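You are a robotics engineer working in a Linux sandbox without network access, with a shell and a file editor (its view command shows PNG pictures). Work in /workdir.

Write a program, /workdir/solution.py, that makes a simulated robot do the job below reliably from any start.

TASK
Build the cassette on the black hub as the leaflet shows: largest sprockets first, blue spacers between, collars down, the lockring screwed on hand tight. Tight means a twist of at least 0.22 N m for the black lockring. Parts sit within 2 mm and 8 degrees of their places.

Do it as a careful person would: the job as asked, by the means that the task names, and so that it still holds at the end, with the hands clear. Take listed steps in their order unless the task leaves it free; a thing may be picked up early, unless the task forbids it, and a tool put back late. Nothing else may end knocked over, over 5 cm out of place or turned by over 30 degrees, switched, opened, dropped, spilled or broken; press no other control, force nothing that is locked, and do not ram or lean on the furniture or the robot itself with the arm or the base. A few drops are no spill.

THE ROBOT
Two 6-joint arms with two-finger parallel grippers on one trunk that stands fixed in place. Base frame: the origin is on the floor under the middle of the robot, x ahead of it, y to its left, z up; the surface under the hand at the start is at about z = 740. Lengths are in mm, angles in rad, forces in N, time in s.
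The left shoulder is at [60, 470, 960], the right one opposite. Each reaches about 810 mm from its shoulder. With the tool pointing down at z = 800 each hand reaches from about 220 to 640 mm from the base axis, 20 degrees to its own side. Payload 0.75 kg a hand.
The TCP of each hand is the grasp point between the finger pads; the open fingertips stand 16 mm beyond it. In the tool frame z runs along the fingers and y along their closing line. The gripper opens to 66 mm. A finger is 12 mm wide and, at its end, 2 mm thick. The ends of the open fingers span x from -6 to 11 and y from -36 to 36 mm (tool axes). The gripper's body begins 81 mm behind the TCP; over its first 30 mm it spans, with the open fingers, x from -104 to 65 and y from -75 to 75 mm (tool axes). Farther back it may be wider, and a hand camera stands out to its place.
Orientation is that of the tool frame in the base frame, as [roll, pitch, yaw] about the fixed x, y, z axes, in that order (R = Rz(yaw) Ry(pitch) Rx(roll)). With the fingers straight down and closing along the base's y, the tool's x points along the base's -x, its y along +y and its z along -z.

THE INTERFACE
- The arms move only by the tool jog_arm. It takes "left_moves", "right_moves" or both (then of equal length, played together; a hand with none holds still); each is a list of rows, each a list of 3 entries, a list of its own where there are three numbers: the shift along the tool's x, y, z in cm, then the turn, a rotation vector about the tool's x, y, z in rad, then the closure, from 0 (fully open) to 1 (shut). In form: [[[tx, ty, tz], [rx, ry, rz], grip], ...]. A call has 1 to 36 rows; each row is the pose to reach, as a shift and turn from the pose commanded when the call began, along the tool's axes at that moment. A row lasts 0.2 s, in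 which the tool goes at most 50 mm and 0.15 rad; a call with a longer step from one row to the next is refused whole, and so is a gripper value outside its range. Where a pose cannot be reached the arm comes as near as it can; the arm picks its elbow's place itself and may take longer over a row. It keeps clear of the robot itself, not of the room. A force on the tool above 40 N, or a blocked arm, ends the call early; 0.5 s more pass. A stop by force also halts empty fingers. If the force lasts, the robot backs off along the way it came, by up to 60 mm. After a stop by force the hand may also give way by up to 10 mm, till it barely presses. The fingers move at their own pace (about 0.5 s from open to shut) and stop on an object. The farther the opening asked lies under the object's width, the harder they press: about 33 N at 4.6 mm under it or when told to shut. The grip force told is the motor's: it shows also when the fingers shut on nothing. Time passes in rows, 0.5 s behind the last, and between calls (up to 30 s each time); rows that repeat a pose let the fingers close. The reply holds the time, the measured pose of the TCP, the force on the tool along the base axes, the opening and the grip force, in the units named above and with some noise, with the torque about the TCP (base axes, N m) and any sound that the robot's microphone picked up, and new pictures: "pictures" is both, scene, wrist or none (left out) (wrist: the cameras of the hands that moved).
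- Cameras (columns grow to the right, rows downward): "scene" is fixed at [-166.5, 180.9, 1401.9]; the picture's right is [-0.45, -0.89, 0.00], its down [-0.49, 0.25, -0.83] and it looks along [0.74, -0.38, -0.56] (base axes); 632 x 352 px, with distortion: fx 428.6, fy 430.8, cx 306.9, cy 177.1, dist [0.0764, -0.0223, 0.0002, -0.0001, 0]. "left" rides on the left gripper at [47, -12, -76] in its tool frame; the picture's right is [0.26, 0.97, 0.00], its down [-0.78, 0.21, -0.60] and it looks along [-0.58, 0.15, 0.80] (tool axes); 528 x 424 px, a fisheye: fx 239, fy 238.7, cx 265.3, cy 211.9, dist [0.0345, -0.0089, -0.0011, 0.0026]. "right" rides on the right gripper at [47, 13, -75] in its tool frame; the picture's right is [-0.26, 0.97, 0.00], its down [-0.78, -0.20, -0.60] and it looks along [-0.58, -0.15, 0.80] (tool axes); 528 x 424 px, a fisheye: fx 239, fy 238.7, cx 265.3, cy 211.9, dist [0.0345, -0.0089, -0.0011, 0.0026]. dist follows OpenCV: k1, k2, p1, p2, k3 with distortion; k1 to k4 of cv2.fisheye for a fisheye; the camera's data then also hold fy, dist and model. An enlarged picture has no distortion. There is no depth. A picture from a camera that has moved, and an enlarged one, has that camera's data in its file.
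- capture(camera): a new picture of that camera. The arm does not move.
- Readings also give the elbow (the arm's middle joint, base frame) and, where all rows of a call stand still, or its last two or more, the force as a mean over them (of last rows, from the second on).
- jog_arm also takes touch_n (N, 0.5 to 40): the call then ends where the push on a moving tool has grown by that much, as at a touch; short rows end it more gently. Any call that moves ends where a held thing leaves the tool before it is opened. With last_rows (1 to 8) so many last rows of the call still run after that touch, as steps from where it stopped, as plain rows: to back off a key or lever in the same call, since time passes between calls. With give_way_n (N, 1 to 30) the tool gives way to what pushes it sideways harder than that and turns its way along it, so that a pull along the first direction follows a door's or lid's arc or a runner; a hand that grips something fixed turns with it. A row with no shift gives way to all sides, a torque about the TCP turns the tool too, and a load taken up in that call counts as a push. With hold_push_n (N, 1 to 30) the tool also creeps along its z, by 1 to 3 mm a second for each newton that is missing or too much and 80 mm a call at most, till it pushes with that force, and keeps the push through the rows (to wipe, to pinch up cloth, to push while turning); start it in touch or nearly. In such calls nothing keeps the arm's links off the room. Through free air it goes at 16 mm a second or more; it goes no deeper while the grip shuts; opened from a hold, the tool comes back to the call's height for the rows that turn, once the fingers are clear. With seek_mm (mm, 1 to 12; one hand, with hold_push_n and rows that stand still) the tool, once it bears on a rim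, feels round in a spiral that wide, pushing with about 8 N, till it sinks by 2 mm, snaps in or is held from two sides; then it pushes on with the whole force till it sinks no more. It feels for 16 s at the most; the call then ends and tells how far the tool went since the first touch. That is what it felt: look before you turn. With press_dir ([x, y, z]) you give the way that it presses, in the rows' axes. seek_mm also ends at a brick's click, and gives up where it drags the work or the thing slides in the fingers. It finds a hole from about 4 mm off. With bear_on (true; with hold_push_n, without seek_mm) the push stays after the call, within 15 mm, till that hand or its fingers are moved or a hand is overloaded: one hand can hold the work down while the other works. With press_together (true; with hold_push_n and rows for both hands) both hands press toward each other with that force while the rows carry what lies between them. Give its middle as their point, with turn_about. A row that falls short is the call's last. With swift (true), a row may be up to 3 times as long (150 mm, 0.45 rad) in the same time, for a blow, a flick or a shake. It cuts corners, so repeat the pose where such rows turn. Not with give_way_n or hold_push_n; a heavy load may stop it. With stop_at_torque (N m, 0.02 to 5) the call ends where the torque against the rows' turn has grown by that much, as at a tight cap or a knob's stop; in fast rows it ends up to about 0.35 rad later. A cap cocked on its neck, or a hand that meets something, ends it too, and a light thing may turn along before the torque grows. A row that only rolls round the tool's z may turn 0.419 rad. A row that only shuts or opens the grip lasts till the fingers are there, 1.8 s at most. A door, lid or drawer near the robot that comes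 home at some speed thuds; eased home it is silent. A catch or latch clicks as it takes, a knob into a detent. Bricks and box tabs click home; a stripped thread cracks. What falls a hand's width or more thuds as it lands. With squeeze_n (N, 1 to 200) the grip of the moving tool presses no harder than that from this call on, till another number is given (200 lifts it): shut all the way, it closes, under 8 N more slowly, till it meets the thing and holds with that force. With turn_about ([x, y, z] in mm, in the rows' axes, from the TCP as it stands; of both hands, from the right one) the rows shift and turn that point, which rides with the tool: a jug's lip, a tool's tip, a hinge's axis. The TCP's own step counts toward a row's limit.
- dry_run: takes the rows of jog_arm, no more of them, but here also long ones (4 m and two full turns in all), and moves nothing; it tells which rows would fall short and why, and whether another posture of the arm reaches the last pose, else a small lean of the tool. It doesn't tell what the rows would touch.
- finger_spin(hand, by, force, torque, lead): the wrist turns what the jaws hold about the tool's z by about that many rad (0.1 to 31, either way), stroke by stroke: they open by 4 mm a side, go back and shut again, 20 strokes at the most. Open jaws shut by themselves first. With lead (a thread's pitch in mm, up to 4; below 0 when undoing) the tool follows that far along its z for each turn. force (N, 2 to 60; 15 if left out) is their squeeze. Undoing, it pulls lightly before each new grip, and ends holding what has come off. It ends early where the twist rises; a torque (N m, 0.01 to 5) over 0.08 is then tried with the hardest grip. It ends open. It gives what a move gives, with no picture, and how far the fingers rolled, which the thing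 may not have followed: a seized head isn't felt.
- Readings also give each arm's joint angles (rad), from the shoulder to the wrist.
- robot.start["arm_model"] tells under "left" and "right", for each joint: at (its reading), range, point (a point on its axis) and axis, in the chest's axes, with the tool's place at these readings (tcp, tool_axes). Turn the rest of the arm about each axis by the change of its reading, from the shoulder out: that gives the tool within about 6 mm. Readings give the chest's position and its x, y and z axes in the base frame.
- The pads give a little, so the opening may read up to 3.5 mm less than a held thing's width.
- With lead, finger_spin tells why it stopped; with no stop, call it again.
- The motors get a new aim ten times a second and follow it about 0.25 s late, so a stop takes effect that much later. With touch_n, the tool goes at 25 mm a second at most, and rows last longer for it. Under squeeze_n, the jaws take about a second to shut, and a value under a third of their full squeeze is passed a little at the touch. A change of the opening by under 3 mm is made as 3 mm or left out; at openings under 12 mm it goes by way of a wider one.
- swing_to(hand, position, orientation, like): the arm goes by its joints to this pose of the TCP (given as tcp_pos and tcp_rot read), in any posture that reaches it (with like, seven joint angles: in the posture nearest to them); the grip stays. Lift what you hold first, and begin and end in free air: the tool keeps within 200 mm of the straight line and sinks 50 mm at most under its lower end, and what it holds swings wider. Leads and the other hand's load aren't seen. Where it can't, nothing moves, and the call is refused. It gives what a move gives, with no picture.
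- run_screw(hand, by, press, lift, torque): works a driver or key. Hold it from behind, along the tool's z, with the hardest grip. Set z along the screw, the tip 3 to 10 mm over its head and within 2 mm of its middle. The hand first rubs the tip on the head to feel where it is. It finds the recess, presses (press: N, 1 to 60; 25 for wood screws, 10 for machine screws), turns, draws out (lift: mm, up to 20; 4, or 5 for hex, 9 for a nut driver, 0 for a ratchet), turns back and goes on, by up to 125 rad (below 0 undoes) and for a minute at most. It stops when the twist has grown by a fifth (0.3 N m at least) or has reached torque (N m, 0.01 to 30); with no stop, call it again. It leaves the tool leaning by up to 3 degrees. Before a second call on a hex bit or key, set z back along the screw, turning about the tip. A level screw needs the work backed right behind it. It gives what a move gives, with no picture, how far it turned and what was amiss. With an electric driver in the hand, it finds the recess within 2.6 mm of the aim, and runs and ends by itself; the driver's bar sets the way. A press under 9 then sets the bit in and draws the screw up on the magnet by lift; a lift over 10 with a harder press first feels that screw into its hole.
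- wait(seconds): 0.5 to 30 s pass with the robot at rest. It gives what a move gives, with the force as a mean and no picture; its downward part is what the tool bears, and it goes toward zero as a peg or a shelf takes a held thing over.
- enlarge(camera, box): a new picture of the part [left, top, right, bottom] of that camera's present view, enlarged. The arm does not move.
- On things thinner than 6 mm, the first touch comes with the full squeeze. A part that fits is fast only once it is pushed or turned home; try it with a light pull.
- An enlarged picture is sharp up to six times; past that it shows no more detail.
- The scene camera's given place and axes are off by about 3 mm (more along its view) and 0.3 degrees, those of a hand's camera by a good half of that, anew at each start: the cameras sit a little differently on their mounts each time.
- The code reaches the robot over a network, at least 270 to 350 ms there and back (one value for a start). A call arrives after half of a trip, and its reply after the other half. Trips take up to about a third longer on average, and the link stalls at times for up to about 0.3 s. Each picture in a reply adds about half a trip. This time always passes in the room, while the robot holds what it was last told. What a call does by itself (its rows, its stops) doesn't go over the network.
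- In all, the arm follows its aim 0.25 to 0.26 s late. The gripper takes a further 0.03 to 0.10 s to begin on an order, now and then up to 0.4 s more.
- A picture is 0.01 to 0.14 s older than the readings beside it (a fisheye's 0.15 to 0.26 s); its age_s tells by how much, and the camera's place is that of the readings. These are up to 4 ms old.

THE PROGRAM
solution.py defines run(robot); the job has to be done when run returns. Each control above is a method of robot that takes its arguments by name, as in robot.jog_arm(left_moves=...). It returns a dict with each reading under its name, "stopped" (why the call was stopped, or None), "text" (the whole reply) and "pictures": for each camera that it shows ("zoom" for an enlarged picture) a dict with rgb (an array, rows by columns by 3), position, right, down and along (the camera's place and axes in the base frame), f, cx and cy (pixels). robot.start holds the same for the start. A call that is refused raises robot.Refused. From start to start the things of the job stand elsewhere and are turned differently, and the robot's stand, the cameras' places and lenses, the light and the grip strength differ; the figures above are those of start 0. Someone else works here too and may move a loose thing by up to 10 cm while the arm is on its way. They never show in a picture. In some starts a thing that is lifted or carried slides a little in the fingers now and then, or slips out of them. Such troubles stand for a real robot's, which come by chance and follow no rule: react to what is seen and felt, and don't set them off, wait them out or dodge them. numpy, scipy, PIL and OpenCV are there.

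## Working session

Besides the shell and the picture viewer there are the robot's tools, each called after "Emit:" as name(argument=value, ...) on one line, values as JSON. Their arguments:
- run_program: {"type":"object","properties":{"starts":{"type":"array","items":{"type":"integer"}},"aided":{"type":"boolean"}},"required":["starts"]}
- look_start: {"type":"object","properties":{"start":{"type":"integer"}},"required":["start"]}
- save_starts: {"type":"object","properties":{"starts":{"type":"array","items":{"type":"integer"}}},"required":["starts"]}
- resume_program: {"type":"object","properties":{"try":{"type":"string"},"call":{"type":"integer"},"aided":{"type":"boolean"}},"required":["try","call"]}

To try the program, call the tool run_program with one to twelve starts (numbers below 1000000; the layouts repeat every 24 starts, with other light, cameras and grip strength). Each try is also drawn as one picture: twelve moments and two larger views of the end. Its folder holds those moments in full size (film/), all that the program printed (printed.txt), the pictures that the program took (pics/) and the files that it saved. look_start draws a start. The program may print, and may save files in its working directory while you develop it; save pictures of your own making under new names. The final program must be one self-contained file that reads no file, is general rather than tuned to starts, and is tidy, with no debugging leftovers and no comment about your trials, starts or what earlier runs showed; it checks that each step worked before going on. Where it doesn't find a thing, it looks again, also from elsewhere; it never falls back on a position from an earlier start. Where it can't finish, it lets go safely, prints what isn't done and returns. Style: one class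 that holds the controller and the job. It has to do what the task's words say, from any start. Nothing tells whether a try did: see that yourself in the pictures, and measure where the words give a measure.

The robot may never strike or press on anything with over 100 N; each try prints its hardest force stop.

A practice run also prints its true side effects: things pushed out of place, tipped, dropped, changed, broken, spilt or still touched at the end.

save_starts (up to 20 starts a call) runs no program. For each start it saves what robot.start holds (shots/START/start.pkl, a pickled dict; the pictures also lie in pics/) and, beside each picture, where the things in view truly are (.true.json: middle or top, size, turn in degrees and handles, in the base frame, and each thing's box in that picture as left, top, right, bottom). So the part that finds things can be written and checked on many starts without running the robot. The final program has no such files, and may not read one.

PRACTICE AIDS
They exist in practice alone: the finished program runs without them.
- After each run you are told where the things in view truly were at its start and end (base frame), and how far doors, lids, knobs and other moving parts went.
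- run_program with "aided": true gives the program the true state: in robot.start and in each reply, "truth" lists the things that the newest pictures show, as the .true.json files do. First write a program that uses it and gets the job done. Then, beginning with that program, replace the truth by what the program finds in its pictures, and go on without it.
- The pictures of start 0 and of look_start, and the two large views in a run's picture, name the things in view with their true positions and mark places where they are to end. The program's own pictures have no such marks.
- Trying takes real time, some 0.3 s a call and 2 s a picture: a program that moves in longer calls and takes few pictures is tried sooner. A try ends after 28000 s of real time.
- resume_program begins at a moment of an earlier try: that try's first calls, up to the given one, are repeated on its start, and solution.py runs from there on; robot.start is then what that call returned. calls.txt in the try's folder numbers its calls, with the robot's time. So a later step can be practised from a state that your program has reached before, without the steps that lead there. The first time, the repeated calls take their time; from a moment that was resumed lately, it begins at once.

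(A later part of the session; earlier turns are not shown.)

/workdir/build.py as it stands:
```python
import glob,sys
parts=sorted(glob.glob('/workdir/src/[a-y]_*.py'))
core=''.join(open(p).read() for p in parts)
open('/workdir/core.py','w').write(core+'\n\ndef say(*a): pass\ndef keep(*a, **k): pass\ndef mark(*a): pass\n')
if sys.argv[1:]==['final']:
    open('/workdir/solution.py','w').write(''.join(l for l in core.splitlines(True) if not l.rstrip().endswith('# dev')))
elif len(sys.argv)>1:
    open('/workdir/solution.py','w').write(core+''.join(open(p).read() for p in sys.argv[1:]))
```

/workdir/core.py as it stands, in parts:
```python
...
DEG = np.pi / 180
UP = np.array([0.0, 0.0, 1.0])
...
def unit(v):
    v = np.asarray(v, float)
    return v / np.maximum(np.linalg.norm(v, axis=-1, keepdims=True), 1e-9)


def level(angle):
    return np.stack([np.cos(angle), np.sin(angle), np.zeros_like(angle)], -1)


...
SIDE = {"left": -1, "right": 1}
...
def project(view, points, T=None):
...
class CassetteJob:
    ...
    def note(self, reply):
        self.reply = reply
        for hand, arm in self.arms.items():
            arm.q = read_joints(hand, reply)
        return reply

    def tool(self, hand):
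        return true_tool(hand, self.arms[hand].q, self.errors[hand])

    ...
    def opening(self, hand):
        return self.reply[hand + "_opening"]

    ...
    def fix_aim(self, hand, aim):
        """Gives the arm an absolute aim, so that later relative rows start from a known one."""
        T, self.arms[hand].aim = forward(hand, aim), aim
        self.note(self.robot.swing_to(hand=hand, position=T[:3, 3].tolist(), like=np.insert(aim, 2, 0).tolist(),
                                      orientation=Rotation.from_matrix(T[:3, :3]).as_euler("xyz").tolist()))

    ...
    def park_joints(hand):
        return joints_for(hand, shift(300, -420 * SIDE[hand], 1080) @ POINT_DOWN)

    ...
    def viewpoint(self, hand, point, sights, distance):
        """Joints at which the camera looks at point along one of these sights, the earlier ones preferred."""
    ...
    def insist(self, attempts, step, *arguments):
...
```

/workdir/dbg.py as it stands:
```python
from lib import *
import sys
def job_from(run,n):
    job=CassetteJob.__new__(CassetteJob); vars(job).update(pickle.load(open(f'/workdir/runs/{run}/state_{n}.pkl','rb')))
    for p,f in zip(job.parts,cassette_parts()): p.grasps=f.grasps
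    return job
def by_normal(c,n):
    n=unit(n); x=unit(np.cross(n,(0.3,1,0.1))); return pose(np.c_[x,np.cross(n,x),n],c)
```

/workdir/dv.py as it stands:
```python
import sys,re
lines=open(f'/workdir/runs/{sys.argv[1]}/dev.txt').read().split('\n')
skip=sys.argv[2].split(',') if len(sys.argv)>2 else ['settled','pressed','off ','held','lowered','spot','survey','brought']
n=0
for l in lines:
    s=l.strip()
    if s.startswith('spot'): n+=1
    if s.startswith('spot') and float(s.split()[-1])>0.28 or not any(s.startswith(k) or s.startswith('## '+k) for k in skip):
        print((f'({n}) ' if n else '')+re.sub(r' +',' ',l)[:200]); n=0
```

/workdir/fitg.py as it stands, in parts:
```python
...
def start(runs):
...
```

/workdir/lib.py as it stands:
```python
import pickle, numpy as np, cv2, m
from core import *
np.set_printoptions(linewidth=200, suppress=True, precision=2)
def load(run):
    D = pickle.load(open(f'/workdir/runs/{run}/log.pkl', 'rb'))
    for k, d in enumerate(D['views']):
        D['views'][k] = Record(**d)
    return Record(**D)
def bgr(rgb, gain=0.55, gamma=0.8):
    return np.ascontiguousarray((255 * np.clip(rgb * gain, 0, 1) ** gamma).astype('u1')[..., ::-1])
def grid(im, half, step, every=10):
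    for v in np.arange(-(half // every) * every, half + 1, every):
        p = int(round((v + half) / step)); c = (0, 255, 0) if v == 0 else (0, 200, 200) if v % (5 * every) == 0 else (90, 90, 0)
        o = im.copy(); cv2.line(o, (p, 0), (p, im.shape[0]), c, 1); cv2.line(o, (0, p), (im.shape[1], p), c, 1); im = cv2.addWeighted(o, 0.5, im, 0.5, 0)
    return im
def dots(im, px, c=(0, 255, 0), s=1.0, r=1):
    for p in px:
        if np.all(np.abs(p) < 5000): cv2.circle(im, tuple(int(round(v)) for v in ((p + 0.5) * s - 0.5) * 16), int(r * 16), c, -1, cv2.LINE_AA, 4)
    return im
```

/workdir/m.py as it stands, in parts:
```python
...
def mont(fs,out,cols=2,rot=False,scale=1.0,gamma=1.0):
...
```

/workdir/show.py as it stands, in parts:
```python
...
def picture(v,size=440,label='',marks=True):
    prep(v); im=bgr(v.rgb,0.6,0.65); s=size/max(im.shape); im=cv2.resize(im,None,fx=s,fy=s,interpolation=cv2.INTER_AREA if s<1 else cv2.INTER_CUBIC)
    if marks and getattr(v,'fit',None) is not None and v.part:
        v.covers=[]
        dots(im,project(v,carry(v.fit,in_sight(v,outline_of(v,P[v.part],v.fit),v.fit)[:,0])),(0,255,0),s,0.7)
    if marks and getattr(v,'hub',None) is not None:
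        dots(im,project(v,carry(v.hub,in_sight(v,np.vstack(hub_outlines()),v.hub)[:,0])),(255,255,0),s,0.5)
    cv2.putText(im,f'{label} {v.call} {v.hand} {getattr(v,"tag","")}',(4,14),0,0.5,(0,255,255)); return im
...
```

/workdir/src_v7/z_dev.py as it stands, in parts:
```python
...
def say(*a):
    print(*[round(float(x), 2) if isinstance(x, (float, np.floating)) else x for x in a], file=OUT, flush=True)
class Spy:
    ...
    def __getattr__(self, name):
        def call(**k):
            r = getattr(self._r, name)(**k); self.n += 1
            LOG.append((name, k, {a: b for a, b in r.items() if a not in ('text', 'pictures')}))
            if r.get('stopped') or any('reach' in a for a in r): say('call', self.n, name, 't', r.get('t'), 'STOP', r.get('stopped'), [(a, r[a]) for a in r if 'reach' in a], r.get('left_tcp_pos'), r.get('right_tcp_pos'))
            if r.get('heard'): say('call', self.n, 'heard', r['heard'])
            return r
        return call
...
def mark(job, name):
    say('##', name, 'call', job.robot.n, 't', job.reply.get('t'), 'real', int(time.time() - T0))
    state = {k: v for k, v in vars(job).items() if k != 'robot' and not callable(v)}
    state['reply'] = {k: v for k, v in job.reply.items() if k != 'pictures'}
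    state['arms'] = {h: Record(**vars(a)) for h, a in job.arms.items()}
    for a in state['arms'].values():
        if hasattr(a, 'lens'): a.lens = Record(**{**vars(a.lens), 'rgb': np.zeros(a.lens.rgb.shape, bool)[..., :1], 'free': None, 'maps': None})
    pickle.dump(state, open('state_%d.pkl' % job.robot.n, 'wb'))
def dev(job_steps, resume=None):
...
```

```bash
cd /workdir && cp src/zz_probe.py zz_all.py && cat > src/zz_probe.py <<'E'
def dropper(job,plan):
    spy=job.robot; real=Spy.__getattr__(spy,'jog_arm')
    def jog_arm(**k):
        hand='left' if 'left_moves' in k else 'right'; rows=k[hand+'_moves']; part=job.arms[hand].load
        if part and part.name in plan and len(rows)>4:
            n=plan[part.name]; plan[part.name]-=len(rows)
            if n<len(rows)-2 or plan[part.name]<=0:
                del plan[part.name]; n=max(1,min(n,len(rows)-2)); c=max(0,1-(job.opening(hand)+12)/66)
                r=real(**{hand+'_moves':rows[:n-1]+[[a,b,c] for a,b,_ in rows[n-1:n+2]]})
                r=real(**{hand+'_moves':[[[0,0,0],[0,0,0],c]]*2}); job.note(r)
                say('## drop',part.name,(job.tool(hand)@job.arms[hand].held)[:3,3],(job.tool(hand)@job.arms[hand].held)[:3,2])
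                r=real(**{hand+'_moves':[[[0,0,-1],[0,0,0],c]]*2+[[[0,0,-1],[0,0,0],1.0]]*4})
                return {**r,'stopped':'probe'}
        return real(**k)
    spy.jog_arm=jog_arm
def probe(job):
    rng=np.random.default_rng(int(job.robot.start['left_tcp_pos'][0]*10)+SEED)
    dropper(job,{p.name:int(rng.integers(*ROWS)) for p in job.parts if rng.random()<SHARE or p.teeth==30})
    for hand in SIDE: job.fix_aim(hand, job.arms[hand].q)
    job.insist(4,job.survey); job.insist(4,job.find_hub); mark(job,'surveyed')
    for k,part in enumerate(job.parts[:COUNT]):
        try: job.insist(7,job.mount,part)
        except RuntimeError as e:
            say('## GAVE UP',part.name,e,part.state)
            job.insist(3,job.clear_hands)
            if part.state!='fitted':
                part.state='gone'
                for later in job.parts[k+1:-1]: later.bottom-=part.height
    job.insist(3,job.clear_hands)
SEED,SHARE,COUNT,ROWS=2,1.0,1,(5,55)
run=dev(probe)
E
python3 build.py src/z_dev.py src/zz_probe.py
```

```text
(no output)
```

Emit:
run_program(starts=[7,12,3,10,16,21], aided=true)

```text
start 7: the program ran to its end; ended at 724 s after 339 calls; force stops 0; side effects: none; picture: runs/034_start7/film.png
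truly, at the start (base frame, mm): sprocket cluster middle [495.0, 50.0, 812.0], turned 78.0 degrees; blue spacer middle [465.0, -273.0, 763.0], turned -86.0 degrees; twenty-one-tooth sprocket middle [511.0, 130.0, 794.0], turned -12.0 degrees; blue spacer middle [476.0, -443.0, 763.0], turned -86.0 degrees; nineteen-tooth sprocket middle [485.0, 13.0, 790.0], turned -12.0 degrees; blue spacer middle [554.0, -352.0, 763.0], turned -86.0 degrees; seventeen-tooth sprocket middle [520.0, 169.0, 786.0], turned -12.0 degrees; fifteen-tooth sprocket middle [504.0, 91.0, 782.0], turned -102.0 degrees; thirteen-tooth sprocket middle [549.0, -268.0, 764.0], turned -86.0 degrees; eleven-tooth sprocket middle [470.0, -358.0, 764.0], turned -86.0 degrees; black lockring middle [560.0, -437.0, 757.0], turned -86.0 degrees; sprocket holder middle [504.0, 90.0, 759.0], turned -102.0 degrees
truly, at the end (base frame, mm): sprocket cluster middle [619.0, -30.0, 745.0], turned -3.0 degrees; blue spacer middle [465.0, -273.0, 763.0], turned -86.0 degrees; twenty-one-tooth sprocket middle [510.0, 130.0, 794.0], turned -12.0 degrees; blue spacer middle [476.0, -443.0, 763.0], turned -86.0 degrees; nineteen-tooth sprocket middle [488.0, 11.0, 790.0], turned 128.0 degrees; blue spacer middle [554.0, -352.0, 763.0], turned -86.0 degrees; seventeen-tooth sprocket middle [519.0, 169.0, 786.0], turned -12.0 degrees; fifteen-tooth sprocket middle [670.0, 84.0, 742.0], turned -74.0 degrees; thirteen-tooth sprocket middle [549.0, -268.0, 764.0], turned -86.0 degrees; eleven-tooth sprocket middle [470.0, -358.0, 764.0], turned -86.0 degrees; black lockring middle [560.0, -437.0, 757.0], turned -86.0 degrees; peg board middle [512.0, -355.0, 752.0], turned -86.0 degrees
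Trouble: the sprocket cluster left the fingers
Trouble: the sprocket cluster lay where it could not be gripped
Trouble: the sprocket cluster lay where it could not be gripped
Trouble: the sprocket cluster lay where it could not be gripped
Trouble: the sprocket cluster lay where it could not be gripped
Trouble: the sprocket cluster lay where it could not be gripped
Trouble: the sprocket cluster lay where it could not be gripped

start 12: the program ran to its end; ended at 898 s after 326 calls; force stops 0; side effects: none; picture: runs/034_start12/film.png
truly, at the start (base frame, mm): sprocket cluster middle [424.0, 81.0, 812.0], turned 80.0 degrees; blue spacer middle [424.0, -206.0, 763.0], turned -103.0 degrees; twenty-one-tooth sprocket middle [436.0, 161.0, 794.0], turned -10.0 degrees; blue spacer middle [385.0, -371.0, 763.0], turned -103.0 degrees; nineteen-tooth sprocket middle [415.0, 43.0, 790.0], turned -10.0 degrees; blue spacer middle [486.0, -308.0, 763.0], turned -103.0 degrees; seventeen-tooth sprocket middle [444.0, 201.0, 786.0], turned -10.0 degrees; fifteen-tooth sprocket middle [431.0, 122.0, 782.0], turned -100.0 degrees; thirteen-tooth sprocket middle [506.0, -225.0, 764.0], turned -103.0 degrees; eleven-tooth sprocket middle [405.0, -288.0, 764.0], turned -103.0 degrees; black lockring middle [466.0, -391.0, 757.0], turned -103.0 degrees; sprocket holder middle [431.0, 122.0, 759.0], turned -100.0 degrees; peg board middle [445.0, -298.0, 752.0], turned -103.0 degrees; yellow scrap tray middle [620.0, 290.0, 755.0], turned -90.0 degrees
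truly, at the end (base frame, mm): sprocket cluster middle [510.0, -105.0, 868.0], turned -170.0 degrees; blue spacer middle [424.0, -206.0, 763.0], turned -103.0 degrees; twenty-one-tooth sprocket middle [436.0, 161.0, 794.0], turned -10.0 degrees; blue spacer middle [385.0, -371.0, 763.0], turned -103.0 degrees; nineteen-tooth sprocket middle [415.0, 43.0, 790.0], turned -10.0 degrees; blue spacer middle [486.0, -308.0, 763.0], turned -103.0 degrees; seventeen-tooth sprocket middle [444.0, 201.0, 786.0], turned -10.0 degrees; fifteen-tooth sprocket middle [432.0, 121.0, 782.0], turned 173.0 degrees; thirteen-tooth sprocket middle [506.0, -225.0, 764.0], turned -103.0 degrees; eleven-tooth sprocket middle [405.0, -288.0, 764.0], turned -103.0 degrees; black lockring middle [466.0, -391.0, 757.0], turned -103.0 degrees; peg board middle [445.0, -298.0, 752.0], turned -103.0 degrees
Trouble: the sprocket cluster left the fingers
Trouble: the sprocket cluster left the fingers

start 3: the program ran to its end; ended at 244 s after 91 calls; force stops 0; side effects: none; picture: runs/034_start3/film.png
truly, at the start (base frame, mm): sprocket cluster middle [522.0, 44.0, 812.0], turned 95.0 degrees; blue spacer middle [434.0, -287.0, 763.0], turned -61.0 degrees; twenty-one-tooth sprocket middle [513.0, 124.0, 794.0], turned 5.0 degrees; blue spacer middle [517.0, -435.0, 763.0], turned -61.0 degrees; nineteen-tooth sprocket middle [523.0, 5.0, 790.0], turned 5.0 degrees; blue spacer middle [549.0, -320.0, 763.0], turned -61.0 degrees; seventeen-tooth sprocket middle [510.0, 164.0, 786.0], turned 5.0 degrees; fifteen-tooth sprocket middle [518.0, 85.0, 782.0], turned -85.0 degrees; thirteen-tooth sprocket middle [507.0, -246.0, 764.0], turned -61.0 degrees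; eleven-tooth sprocket middle [475.0, -361.0, 764.0], turned -61.0 degrees; black lockring middle [590.0, -394.0, 757.0], turned -61.0 degrees; sprocket holder middle [518.0, 85.0, 759.0], turned -85.0 degrees
truly, at the end (base frame, mm): sprocket cluster middle [510.0, -105.0, 868.0], turned -130.0 degrees; blue spacer middle [434.0, -287.0, 763.0], turned -61.0 degrees; twenty-one-tooth sprocket middle [513.0, 125.0, 794.0], turned 5.0 degrees; blue spacer middle [517.0, -435.0, 763.0], turned -61.0 degrees; nineteen-tooth sprocket middle [523.0, 5.0, 790.0], turned 5.0 degrees; blue spacer middle [549.0, -320.0, 763.0], turned -61.0 degrees; seventeen-tooth sprocket middle [510.0, 164.0, 786.0], turned 5.0 degrees; fifteen-tooth sprocket middle [517.0, 85.0, 782.0], turned 2.0 degrees; thirteen-tooth sprocket middle [507.0, -246.0, 764.0], turned -61.0 degrees; eleven-tooth sprocket middle [475.0, -361.0, 764.0], turned -61.0 degrees; black lockring middle [590.0, -394.0, 757.0], turned -61.0 degrees; peg board middle [512.0, -340.0, 752.0], turned -61.0 degrees
Trouble: the sprocket cluster left the fingers

start 10: the program ran to its end; ended at 1653 s after 582 calls; force stops 0; side effects: none; picture: runs/034_start10/film.png
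truly, at the start (base frame, mm): sprocket cluster middle [509.0, 31.0, 812.0], turned 124.0 degrees; blue spacer middle [348.0, -185.0, 763.0], turned -80.0 degrees; twenty-one-tooth sprocket middle [483.0, 108.0, 794.0], turned 17.0 degrees; blue spacer middle [376.0, -353.0, 763.0], turned -80.0 degrees; nineteen-tooth sprocket middle [518.0, -7.0, 790.0], turned 17.0 degrees; blue spacer middle [445.0, -255.0, 763.0], turned -80.0 degrees; seventeen-tooth sprocket middle [472.0, 147.0, 786.0], turned 17.0 degrees; fifteen-tooth sprocket middle [495.0, 70.0, 782.0], turned 14.0 degrees; thirteen-tooth sprocket middle [430.0, -171.0, 764.0], turned -80.0 degrees; eleven-tooth sprocket middle [362.0, -269.0, 764.0], turned -80.0 degrees; black lockring middle [459.0, -339.0, 757.0], turned -80.0 degrees; tall red riser middle [460.0, 690.0, 750.0], turned -90.0 degrees; black freehub body middle [500.0, 615.0, 760.0], turned -90.0 degrees; white arm cup middle [465.0, 777.0, 750.0], turned -90.0 degrees; new ratchet ring middle [470.0, 550.0, 744.0], turned -90.0 degrees; short silver riser middle [580.0, 690.0, 745.0], turned -90.0 degrees
truly, at the end (base frame, mm): sprocket cluster middle [561.0, -119.0, 800.0], turned -88.0 degrees; blue spacer middle [348.0, -185.0, 763.0], turned -80.0 degrees; twenty-one-tooth sprocket middle [483.0, 108.0, 794.0], turned 17.0 degrees; blue spacer middle [376.0, -353.0, 763.0], turned -80.0 degrees; nineteen-tooth sprocket middle [518.0, -7.0, 790.0], turned 17.0 degrees; blue spacer middle [445.0, -255.0, 763.0], turned -80.0 degrees; seventeen-tooth sprocket middle [472.0, 146.0, 786.0], turned 17.0 degrees; fifteen-tooth sprocket middle [495.0, 70.0, 782.0], turned 8.0 degrees; thirteen-tooth sprocket middle [430.0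, -171.0, 764.0], turned -80.0 degrees; eleven-tooth sprocket middle [362.0, -269.0, 764.0], turned -80.0 degrees; black lockring middle [459.0, -339.0, 757.0], turned -80.0 degrees; peg board middle [403.0, -262.0, 752.0], turned -80.0 degrees; new ratchet ring middle [470.0, 550.0, 744.0], turned -90.0 degrees; black freehub body middle [500.0, 615.0, 760.0], turned -90.0 degrees
Trouble: the sprocket cluster left the fingers

start 16: the program ran to its end; ended at 356 s after 133 calls; force stops 0; side effects: none; picture: runs/034_start16/film.png
truly, at the start (base frame, mm): sprocket cluster middle [420.0, 59.0, 812.0], turned 82.0 degrees; blue spacer middle [570.0, -240.0, 763.0], turned -114.0 degrees; twenty-one-tooth sprocket middle [430.0, 139.0, 794.0], turned -8.0 degrees; nineteen-tooth sprocket middle [413.0, 20.0, 790.0], turned -8.0 degrees; blue spacer middle [612.0, -351.0, 763.0], turned -114.0 degrees; seventeen-tooth sprocket middle [436.0, 179.0, 786.0], turned -8.0 degrees; fifteen-tooth sprocket middle [426.0, 100.0, 782.0], turned -98.0 degrees; thirteen-tooth sprocket middle [646.0, -274.0, 764.0], turned -114.0 degrees; eleven-tooth sprocket middle [535.0, -317.0, 764.0], turned -114.0 degrees; black lockring middle [577.0, -429.0, 757.0], turned -114.0 degrees; sprocket holder middle [426.0, 99.0, 759.0], turned -98.0 degrees
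truly, at the end (base frame, mm): sprocket cluster middle [510.0, -105.0, 868.0], turned -90.0 degrees; blue spacer middle [570.0, -240.0, 763.0], turned -114.0 degrees; twenty-one-tooth sprocket middle [428.0, 148.0, 794.0], turned -11.0 degrees; blue spacer middle [500.0, -395.0, 763.0], turned -114.0 degrees; nineteen-tooth sprocket middle [405.0, 31.0, 790.0], turned -50.0 degrees; blue spacer middle [612.0, -351.0, 763.0], turned -114.0 degrees; seventeen-tooth sprocket middle [436.0, 187.0, 786.0], turned -12.0 degrees; fifteen-tooth sprocket middle [421.0, 109.0, 782.0], turned -51.0 degrees; thirteen-tooth sprocket middle [646.0, -274.0, 764.0], turned -114.0 degrees; eleven-tooth sprocket middle [535.0, -317.0, 764.0], turned -114.0 degrees; black lockring middle [577.0, -429.0, 757.0], turned -114.0 degrees; peg board middle [573.0, -334.0, 752.0], turned -114.0 degrees
Trouble: the sprocket cluster left the fingers

start 21: the program ran to its end; ended at 699 s after 250 calls; force stops 0; side effects: none; picture: runs/034_start21/film.png
truly, at the start (base frame, mm): sprocket cluster middle [465.0, 49.0, 812.0], turned 108.0 degrees; blue spacer middle [408.0, -244.0, 763.0], turned -100.0 degrees; twenty-one-tooth sprocket middle [438.0, 125.0, 794.0], turned 18.0 degrees; blue spacer middle [379.0, -411.0, 763.0], turned -100.0 degrees; nineteen-tooth sprocket middle [476.0, 11.0, 790.0], turned 18.0 degrees; blue spacer middle [476.0, -341.0, 763.0], turned -100.0 degrees; seventeen-tooth sprocket middle [426.0, 163.0, 786.0], turned 18.0 degrees; fifteen-tooth sprocket middle [452.0, 88.0, 782.0], turned -72.0 degrees; thirteen-tooth sprocket middle [491.0, -258.0, 764.0], turned -100.0 degrees; eleven-tooth sprocket middle [393.0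, -327.0, 764.0], turned -100.0 degrees; black lockring middle [462.0, -425.0, 757.0], turned -100.0 degrees; sprocket holder middle [452.0, 88.0, 759.0], turned -72.0 degrees; peg board middle [435.0, -334.0, 752.0], turned -100.0 degrees
truly, at the end (base frame, mm): sprocket cluster middle [510.0, -105.0, 868.0], turned -130.0 degrees; blue spacer middle [406.0, -243.0, 763.0], turned -101.0 degrees; twenty-one-tooth sprocket middle [438.0, 124.0, 794.0], turned 19.0 degrees; blue spacer middle [379.0, -411.0, 763.0], turned -100.0 degrees; nineteen-tooth sprocket middle [476.0, 11.0, 790.0], turned 19.0 degrees; blue spacer middle [477.0, -344.0, 763.0], turned -99.0 degrees; seventeen-tooth sprocket middle [425.0, 162.0, 786.0], turned 19.0 degrees; fifteen-tooth sprocket middle [451.0, 87.0, 782.0], turned 16.0 degrees; thirteen-tooth sprocket middle [505.0, -267.0, 761.0], turned -98.0 degrees; eleven-tooth sprocket middle [393.0, -327.0, 764.0], turned -100.0 degrees; black lockring middle [462.0, -425.0, 757.0], turned -100.0 degrees; peg board middle [435.0, -334.0, 752.0], turned -100.0 degrees; new ratchet ring middle [470.0, 550.0, 744.0], turned -90.0 degrees; black freehub body middle [500.0, 615.0, 760.0], turned -90.0 degrees; ratchet spring middle [540.0, 550.0, 743.0], turned -90.0 degrees
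Trouble: the sprocket cluster left the fingers
```

```bash
cd /workdir; for s in 7 12 10 21 16; do echo "=== $s"; python3 dv.py 034_start$s | grep -v "^ close\|^hub" | cut -c1-150 | head -60; done
```

```text
=== 7
 grasp left face True 0.0 1.0 0.57 0.36 40.16
 take left face True 0.0 1.0 0.59 0.36
 gripped 10.0 33.7 [ 1.64 -0.66 0.63] [0.5, -0.1, 0.5]
## drop sprocket cluster [ 511.82 37.9 1013.97] [-0.07 -0.69 0.72]
TROUBLE the sprocket cluster left the fingers
(8)  spot [566.36 -22.18 745. ] [616.91 -28.65 744.84] [0.01 0. 1. ] 0.56
 confirm [616.57 -27.21 743.22] [ 0.01 -0. 1. ] 0.59
 drag right 0.1 [ 0.37 0.64 -0.67] [0.85 0.06 0.53] [ 8.68 -49.24 0. ]
 dragged [-11.11 8.49 -8.14] [-2.3, 1.3, 4.3]
TROUBLE the sprocket cluster lay where it could not be gripped
(4)  spot [626.78 -7.61 745. ] [618.99 -28.28 743.53] [0.01 0. 1. ] 0.68
 confirm [617.44 -28.17 744.19] [0.01 0. 1. ] 0.54
 drag right 0.1 [ 0.37 0.64 -0.67] [0.85 0.06 0.53] [ 8.68 -49.24 0. ]
 dragged [-8. 5.61 -8.27] [-2.4, 0.6, 4.5]
TROUBLE the sprocket cluster lay where it could not be gripped
(4)  spot [627.04 -7.77 745. ] [618.76 -28.29 743.65] [0.01 0. 1. ] 0.68
 confirm [617.58 -28.31 744.06] [0. 0. 1.] 0.55
 drag right 0.1 [ 0.37 0.64 -0.67] [0.85 0.06 0.53] [ 8.68 -49.24 0. ]
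 dragged [-10.09 8.02 -8.1 ] [5.3, 3.9, 1.9]
TROUBLE the sprocket cluster lay where it could not be gripped
(4)  spot [627.15 -7.68 745. ] [618.51 -28.5 735.13] [-0.01 -0. -1. ] 0.45
 confirm [617.61 -27.99 744.42] [0. 0. 1.] 0.55
 drag right 0.1 [ 0.37 0.64 -0.67] [0.85 0.06 0.53] [ 8.68 -49.24 0. ]
 dragged [-9.62 8.62 -8.17] [-4.0, 1.1, 3.7]
TROUBLE the sprocket cluster lay where it could not be gripped
(4)  spot [627.04 -7.47 745. ] [618.91 -28.16 743.92] [0.01 0. 1. ] 0.66
 confirm [617.57 -28.53 744.4 ] [0. 0. 1.] 0.53
 drag right 0.1 [ 0.37 0.64 -0.67] [0.85 0.06 0.53] [ 8.68 -49.24 0. ]
 dragged [-9.58 8.06 -8.17] [4.2, 3.7, 1.2]
TROUBLE the sprocket cluster lay where it could not be gripped
(4)  spot [626.83 -7.54 745. ] [618.61 -28.11 743.84] [0.01 0. 1. ] 0.69
 confirm [617.52 -28.09 744.38] [0.01 0. 1. ] 0.56
 drag right 0.1 [ 0.37 0.64 -0.67] [0.85 0.06 0.53] [ 8.68 -49.24 0. ]
 dragged [-9.49 9.1 -8.13] [-2.6, 1.7, 2.7]
TROUBLE the sprocket cluster lay where it could not be gripped
## GAVE UP sprocket cluster the sprocket cluster lay where it could not be gripped lost
## end call 339 t 723.8 real 512

=== 12
 grasp left face True 0.0 1.0 0.72 0.37 41.96
 take left face True 0.0 1.0 0.73 0.37
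 gripped 10.1 23.3 [-0.37 -0.63 0.47] [7.5, -8.1, 2.4]
## drop sprocket cluster [567.37 -22.55 965.61] [-0.07 -0.28 0.96]
TROUBLE the sprocket cluster left the fingers
(65)  spot [570. 60. 745.] [604.17 55.48 745.5 ] [-0. 0.01 -1. ] 0.68
 confirm [604.26 54.88 744.14] [-0. 0.01 -1. ] 0.53
 grasp left wall False 0.0 0.1 0.25 None 0.25
 take left wall False 0.0 0.15 0.12 None
 gripped 46.6 22.8 [ 1.17 -0.22 0.13] [1.5, -2.1, -2.3]
 meeting right face True 1.0 0.97 None 0.21 [ 72.92 26.92 116.09 -129.97 40.74 -117.16]
call 149 jog_arm t 423.5 STOP stopped in row 21 (left hand): the held thing left the tool; the commanded pose is now the measured one [] [310.8, -6.3,
call 149 heard thud
TROUBLE the sprocket cluster left the fingers
(97)  spot [300. -10. 745.] [272.77 -64.5 745.94] [ 0. -0. -1.] 0.53
 confirm [274.81 -64.99 744.76] [-0. 0. -1.] 0.59
 grasp right wall False 0.0 0.5 0.62 None 6.18
 take right wall False 0.0 0.5 0.77 None
 gripped 44.9 22.5 [-0.47 0.06 -0.14] [-1.1, -0.7, 1.1]
 meeting left face True 1.0 0.65 0.37 0.46 [ 70.42 26.64 81.5 -26.91 61.05 8.01]
 route lacks left 14.84 2 [173.91 14.41]
 take left face True 0.0 1.0 0.64 0.37
 gripped 10.3 23.1 [ 0.31 -0.16 -0.29] [2.0, -1.5, -0.2]
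 wide 0.53
 seat [ 0.03 -0.3 0.16] [ 0.01 -0.03 0.02] 0.5 hub [-0.02 -0.62 -0.54] 0.67
## done sprocket cluster call 325 t 892.3 real 1003
## end call 326 t 897.6 real 1006

=== 10
 grasp left face True 0.0 1.0 0.32 0.35 34.02
 take left face True 0.0 1.0 0.29 0.35
 gripped 10.2 22.1 [-0.82 -0.18 1.26] [-2.7, 6.2, 0.5]
call 48 heard thud
## drop sprocket cluster [ 512.16 -105.55 931.85] [-0. 0. 1.]
TROUBLE the sprocket cluster left the fingers
(435) ## GAVE UP sprocket cluster the sprocket cluster is nowhere to be seen lost
## end call 582 t 1652.6 real 1993

=== 21
 grasp left face True 0.0 1.0 0.45 0.35 37.64
 take left face True 0.0 1.0 0.43 0.35
 gripped 10.0 27.9 [0.26 0.19 0.43] [0.1, 0.9, -0.8]
## drop sprocket cluster [ 508.13 -105.54 921.69] [-0. 0. 1.]
TROUBLE the sprocket cluster left the fingers
(113)  spot [ 470. -270. 745.] [ 486.3 -271.13 772.88] [-0.17 0.13 -0.98] 0.62
 confirm [ 486.61 -270.63 772.26] [-0.17 0.13 -0.98] 0.64
 grasp right wall False 0.0 0.5 0.9 None 9.0
 take right wall False 0.0 0.5 0.9 None
 gripped 44.6 29.5 [-0.67 -0.29 -0.05] [-2.4, -0.4, -0.3]
 meeting left face True 1.0 0.76 0.35 0.44 [42.94 27.17 87.3 46.94 50.71 91.69]
 take left face True 0.0 1.0 0.79 0.35
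 gripped 10.0 28.7 [ 0.38 -0.21 -0.53] [-0.4, -0.5, 0.1]
 wide 0.54
 seat [ 0.17 -0.23 0.2 ] [ 0.05 0.03 -0.02] 0.58 hub [ 0.1 -0.22 -0.27] 0.71
## done sprocket cluster call 249 t 693.6 real 783
## end call 250 t 698.8 real 786

=== 16
 grasp left face True 0.0 1.0 0.8 0.35 40.73
 take left face True 0.0 1.0 0.81 0.35
 gripped 9.9 32.9 [0.34 0.23 0.66] [1.6, -0.5, 0.6]
## drop sprocket cluster [421.02 56.49 869.02] [-0.14 -0.99 -0.01]
TROUBLE the sprocket cluster left the fingers
(39)  spot [400. -10. 745.] [422.5 58.82 811.17] [-0.16 -0.99 -0.02] 0.32
 confirm [422.37 57.25 810.48] [-0.14 -0.99 -0.02] 0.54
 grasp left face True 0.0 1.0 0.81 0.35 40.84
 take left face True 0.0 1.0 0.81 0.35
 gripped 9.9 33.3 [ 1.3 -0.61 -0.26] [-0.6, 0.8, -0.3]
 wide 0.57
 seat [-0.04 0.24 0.15] [-0.19 0.3 -0.23] 0.57 hub [-0. -0.59 -0.13] 0.7
## done sprocket cluster call 132 t 350.1 real 366
## end call 133 t 355.4 real 368
```

View /workdir/runs/034_start10/film.png

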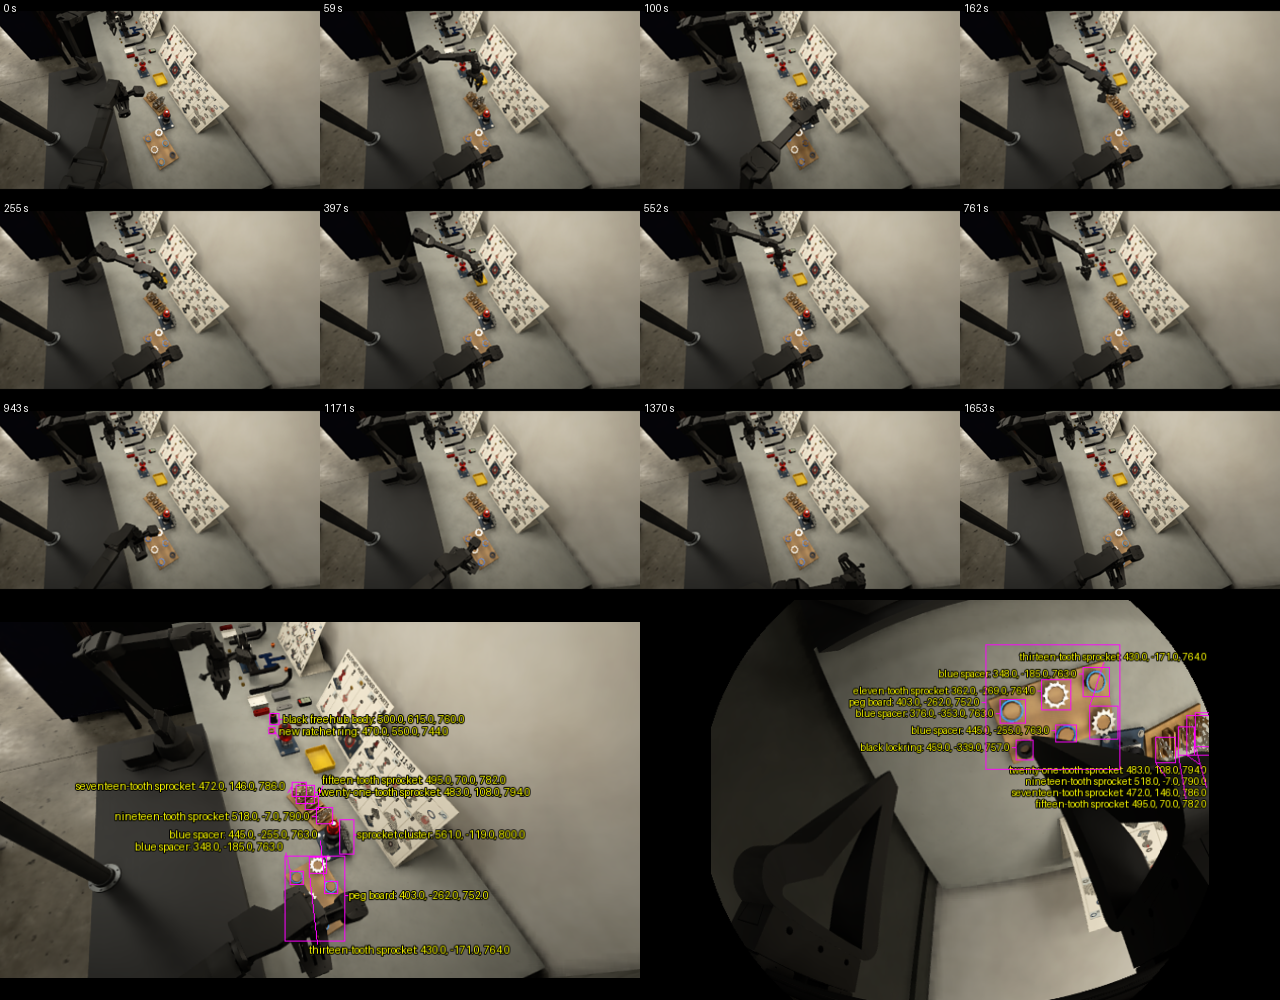

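```bash
cd /workdir && cat > t_seen.py <<'E'
from show import *
import sys
def views_of(run,name,point,n=12):
    D=load(run); out=[]
    for v in D.views:
        if getattr(v,'tag','')=='spot' and v.part==name:
            w=Record(**vars(v)); 
            if getattr(v,'fit',None) is None:
                w.rgb=cv2.resize(v.rgb,None,fx=3,fy=3,interpolation=cv2.INTER_CUBIC)
            px=project(w,np.array(point,float)); size=np.array(w.rgb.shape[1::-1])
            out.append((np.linalg.norm(px/size-0.5),w))
    return [w for d,w in sorted(out,key=lambda e:e[0])[:n]]
if __name__=='__main__':
    V=views_of('034_start10','sprocket cluster',(561,-119,800))
    m.mont([picture(v,400,'',False) for v in V],'v/m.png',4)
    for v in V: print(v.call,v.hand,v.T[:3,3],unit(np.array((561,-119,800))-v.T[:3,3]))
E
python3 t_seen.py
```

```text
307 right [ 520.26 -238.65  967.04] [ 0.19  0.57 -0.8 ]
278 right [ 521.18 -288.05  965.13] [ 0.17  0.71 -0.69]
275 right [ 521.08 -287.96  964.73] [ 0.17  0.71 -0.69]
164 right [ 572.49 -178.   1002.81] [-0.05  0.28 -0.96]
146 right [ 401.95 -103.17 1032.75] [ 0.56 -0.06 -0.82]
119 left [382.65 -42.8  965.74] [ 0.7  -0.3  -0.65]
231 right [ 486.99 -112.08  964.54] [ 0.41 -0.04 -0.91]
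127 right [ 408.05 -189.28 1004.77] [ 0.58  0.27 -0.77]
309 right [ 520.56 -238.85  967.24] [ 0.19  0.57 -0.8 ]
234 right [ 487.27 -112.08  965.64] [ 0.41 -0.04 -0.91]
98 right [ 470.11 -138.54 1058.27] [ 0.33  0.07 -0.94]
233 right [ 487.18 -112.08  965.34] [ 0.41 -0.04 -0.91]
```

View /workdir/v/m.png

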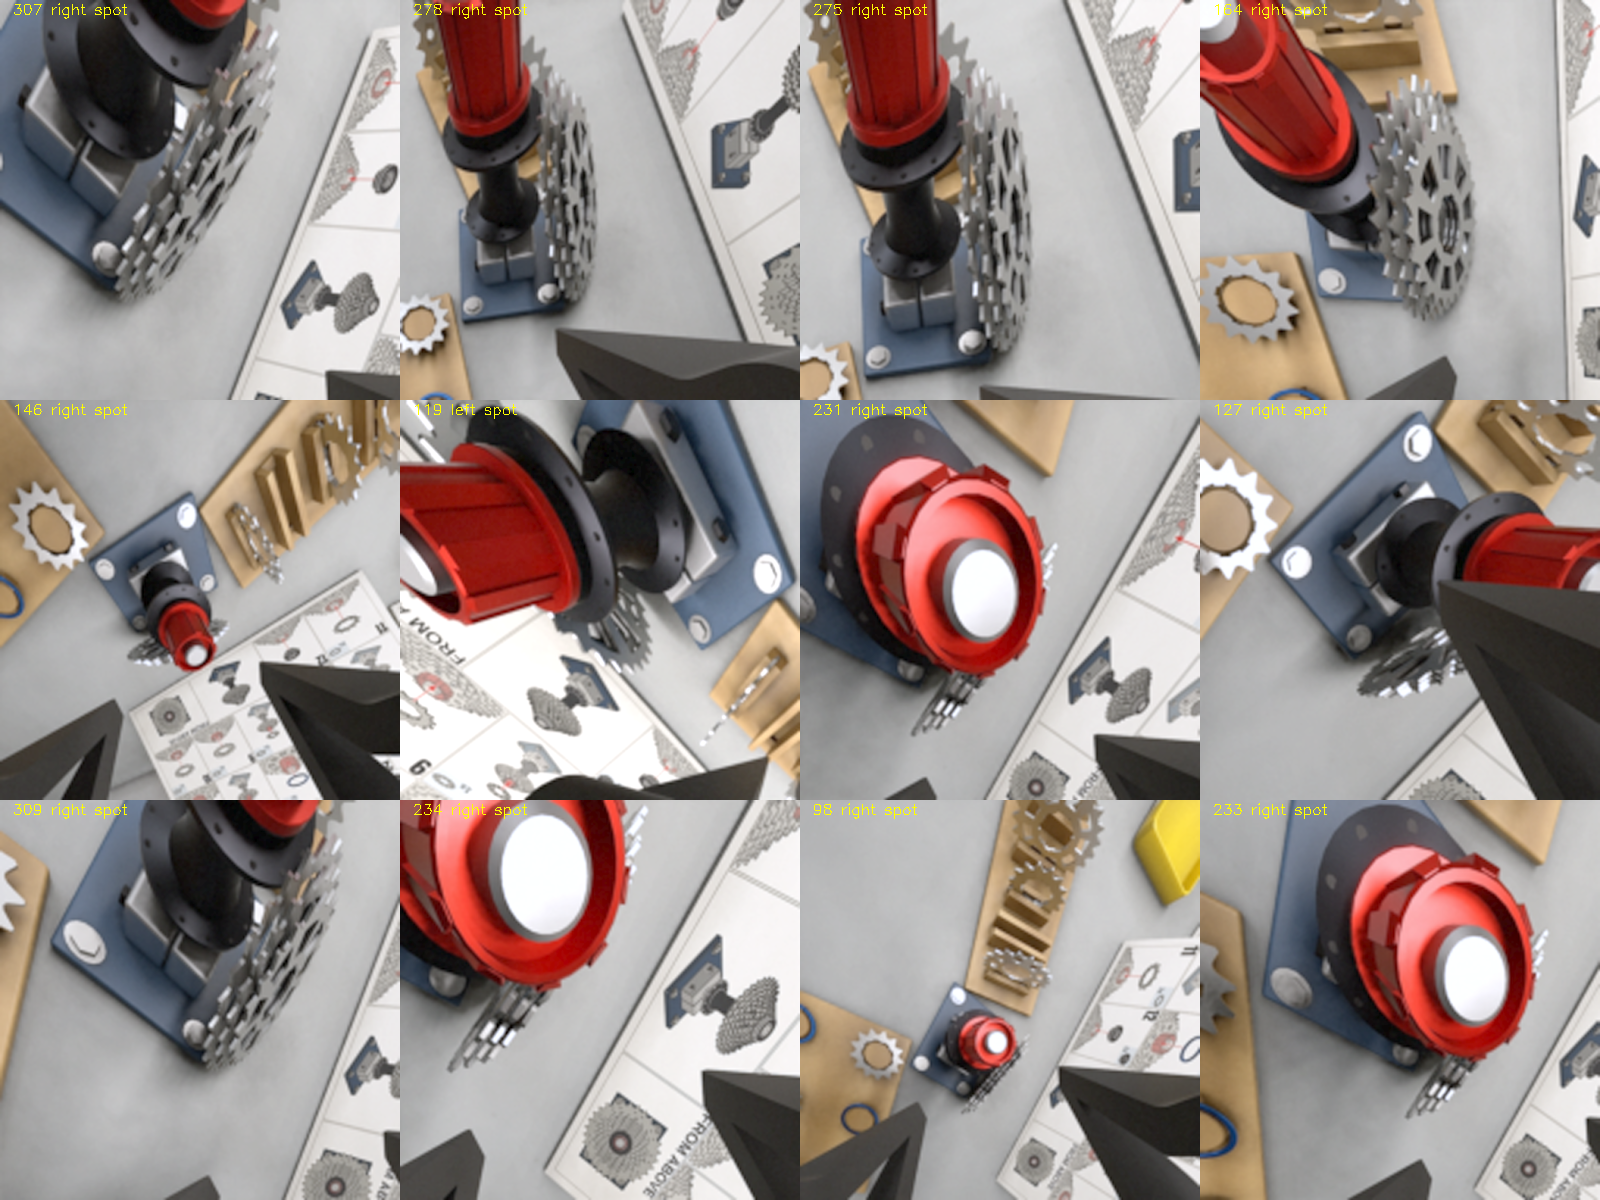

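```bash
cd /workdir && ls runs/034_start10/pics | sed -n 1,8p; ls runs/034_start10/pics | grep -E "^0*(164|275|278|307)_"; grep -n "spot" runs/034_start10/dev.txt | awk '{print $NF, $0}' | sort -rn | head -8; cat src/c_cam.py | sed -n 1,60p; cat > t_stand.py <<'E'
from dbg import *
j=job_from('034_start10',[int(f.split('_')[-1][:-4]) for f in __import__('glob').glob('runs/034_start10/state_*')][0])
c=np.array((561,-119,800.)); n=unit((0.96,0.03,0.27))
j.parts[0].state='lost'
for h in SIDE: j.arms[h].q=j.park_joints(h)
for hand in SIDE:
  for dist in (180,230,270):
    ok=[]
    for lean in (0.4,0.7,1.1,1.6):
        ok.append([a for a in range(0,360,20) if j.viewpoint(hand,c,[lean*level(a*DEG)-UP],dist) is not None])
    print(hand,dist,ok)
E
python3 t_stand.py
```

```text
000_left.json
000_left.png
000_right.json
000_right.png
000_scene.json
000_scene.png
006_right.json
006_right.png
164_zoom.json
164_zoom.png
278_zoom.json
278_zoom.png
307_zoom.json
307_zoom.png
0.21 98:  spot [ 570. -140.  745.] [ 559.92 -120.47  790.88] [-0.93  0.16 -0.34] 0.21
0.18 51:  spot [540. -10. 745.] [553.81   6.56 793.96] [-0.96 -0.25 -0.15] 0.18
0.18 31:  spot [520.82  25.66 745.  ] [537.74  57.96 798.08] [0.93 0.2  0.31] 0.18
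0.18 190:  spot [ 540. -140.  745.] [ 550.1 -160.4  800. ] [-0.89  0.32 -0.31] 0.18
0.17 96:  spot [570. -70. 745.] [561.4  -76.67 800.22] [ 0.91  0.34 -0.26] 0.17
0.17 214:  spot [570. -70. 745.] [ 554.8  -120.76  798.  ] [-0.88  0.23 -0.41] 0.17
0.16 256:  spot [540. 330. 745.] [522.43 265.46 785.08] [-0.57  0.08 -0.82] 0.16
0.16 145:  spot [640. -10. 745.] [617.8   29.51 821.61] [ 0.91 -0.11  0.4 ] 0.16


# ---------------------------------------------------------------- pictures

def picture_pose(picture):
    axes = np.array([picture["right"], picture["down"], picture["along"]], float).T
    return pose(Rotation.from_matrix(axes).as_matrix(), picture["position"])


def make_view(picture, hand, q, balance=None):
    """A hand camera's picture with its lens data, and its colours in units of the bench's grey."""
    rgb = cv2.GaussianBlur(np.asarray(picture["rgb"], np.float32), (0, 0), 0.7 if "dist" in picture else 1.0)
    if balance is None:
        top = rgb.max(2)
        plain = (rgb.sum(2) > 150) & (top - rgb.min(2) < 0.3 * top) & (top < 245)
        balance = np.median(rgb[plain], 0) if plain.sum() > 500 else np.full(3, 128, np.float32)
    T = picture_pose(picture)
    return Record(hand=hand, q=q, mount=inverse(forward(hand, q)) @ T, T=T, rgb=rgb / balance, balance=balance,
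                  focal=np.array([picture["f"], picture.get("fy", picture["f"])]),
                  centre=np.array([picture["cx"], picture["cy"]]), fisheye=picture.get("dist"))


def fisheye_radius(angle, k):
    a2 = angle ** 2
    return angle * (1 + a2 * (k[0] + a2 * (k[1] + a2 * (k[2] + a2 * k[3]))))


def project(view, points, T=None):
    T = view.T if T is None else T
    c = (np.asarray(points, float) - T[:3, 3]) @ T[:3, :3]
    if view.fisheye is None:
        scale = 1 / np.maximum(c[..., 2], 1e-3)
    else:
        r = np.maximum(np.hypot(c[..., 0], c[..., 1]), 1e-9)
        scale = fisheye_radius(np.minimum(np.arctan2(r, c[..., 2]), 1.5), view.fisheye) / r
    return c[..., :2] * scale[..., None] * view.focal + view.centre


def sample(image, pixels, fill=0.0):
    where = [pixels[..., 1], pixels[..., 0]]
    if image.ndim == 2:
        return map_coordinates(image, where, order=1, cval=fill)
    return np.stack([map_coordinates(image[..., c], where, order=1, cval=fill) for c in range(image.shape[2])], -1)


def plane_image(view, T, half, step):
    """The picture as it would be painted on the x-y plane of T, for +-half mm about its origin."""
    ticks = np.arange(-round(half / step), round(half / step) + 1) * step
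    x, y = np.meshgrid(ticks, ticks)
    pixels = project(view, carry(T, np.stack([x, y, np.zeros_like(x)], -1))).astype(np.float32)
    return cv2.remap(view.rgb, pixels[..., 0], pixels[..., 1], cv2.INTER_LINEAR)


def tint(rgb, colour):
    """About 1 where the colour is seen and about 0 on anything grey, whatever the brightness."""
    r, g, b = np.moveaxis(rgb, -1, 0)
    total = r + g + b + 0.12
    if colour == "wood":
        return np.minimum(r - b, 4 * (g - b)) / total / 0.25
    if colour == "blue":
left 180 [[], [280, 300, 320], [280, 300], [280]]
left 230 [[300, 320], [0, 260, 280, 300, 320, 340], [0, 260, 280, 300, 320, 340], [0, 260, 280, 300, 320, 340]]
left 270 [[280, 300, 320, 340], [0, 260, 280, 300, 320, 340], [0, 260, 280, 300, 320, 340], [0, 260, 280, 300, 320, 340]]
right 180 [[0, 20, 40, 60, 80, 100, 120, 140, 340], [0, 20, 40, 60, 80, 100, 120], [0, 40, 60, 80, 100, 120], [40, 60, 80, 100]]
right 230 [[0, 20, 40, 60, 80, 100, 120, 300, 320, 340], [0, 20, 40, 60, 80, 100, 120, 300, 320, 340], [0, 20, 40, 60, 80, 100, 120, 320, 340], [0, 20, 40, 60, 80, 100, 320, 340]]
right 270 [[0, 20, 40, 60, 80, 100, 120, 300, 320, 340], [0, 20, 40, 60, 80, 100, 120, 320, 340], [0, 20, 40, 60, 80, 100, 120, 320, 340], [0, 20, 40, 60, 80, 100, 320, 340]]
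```

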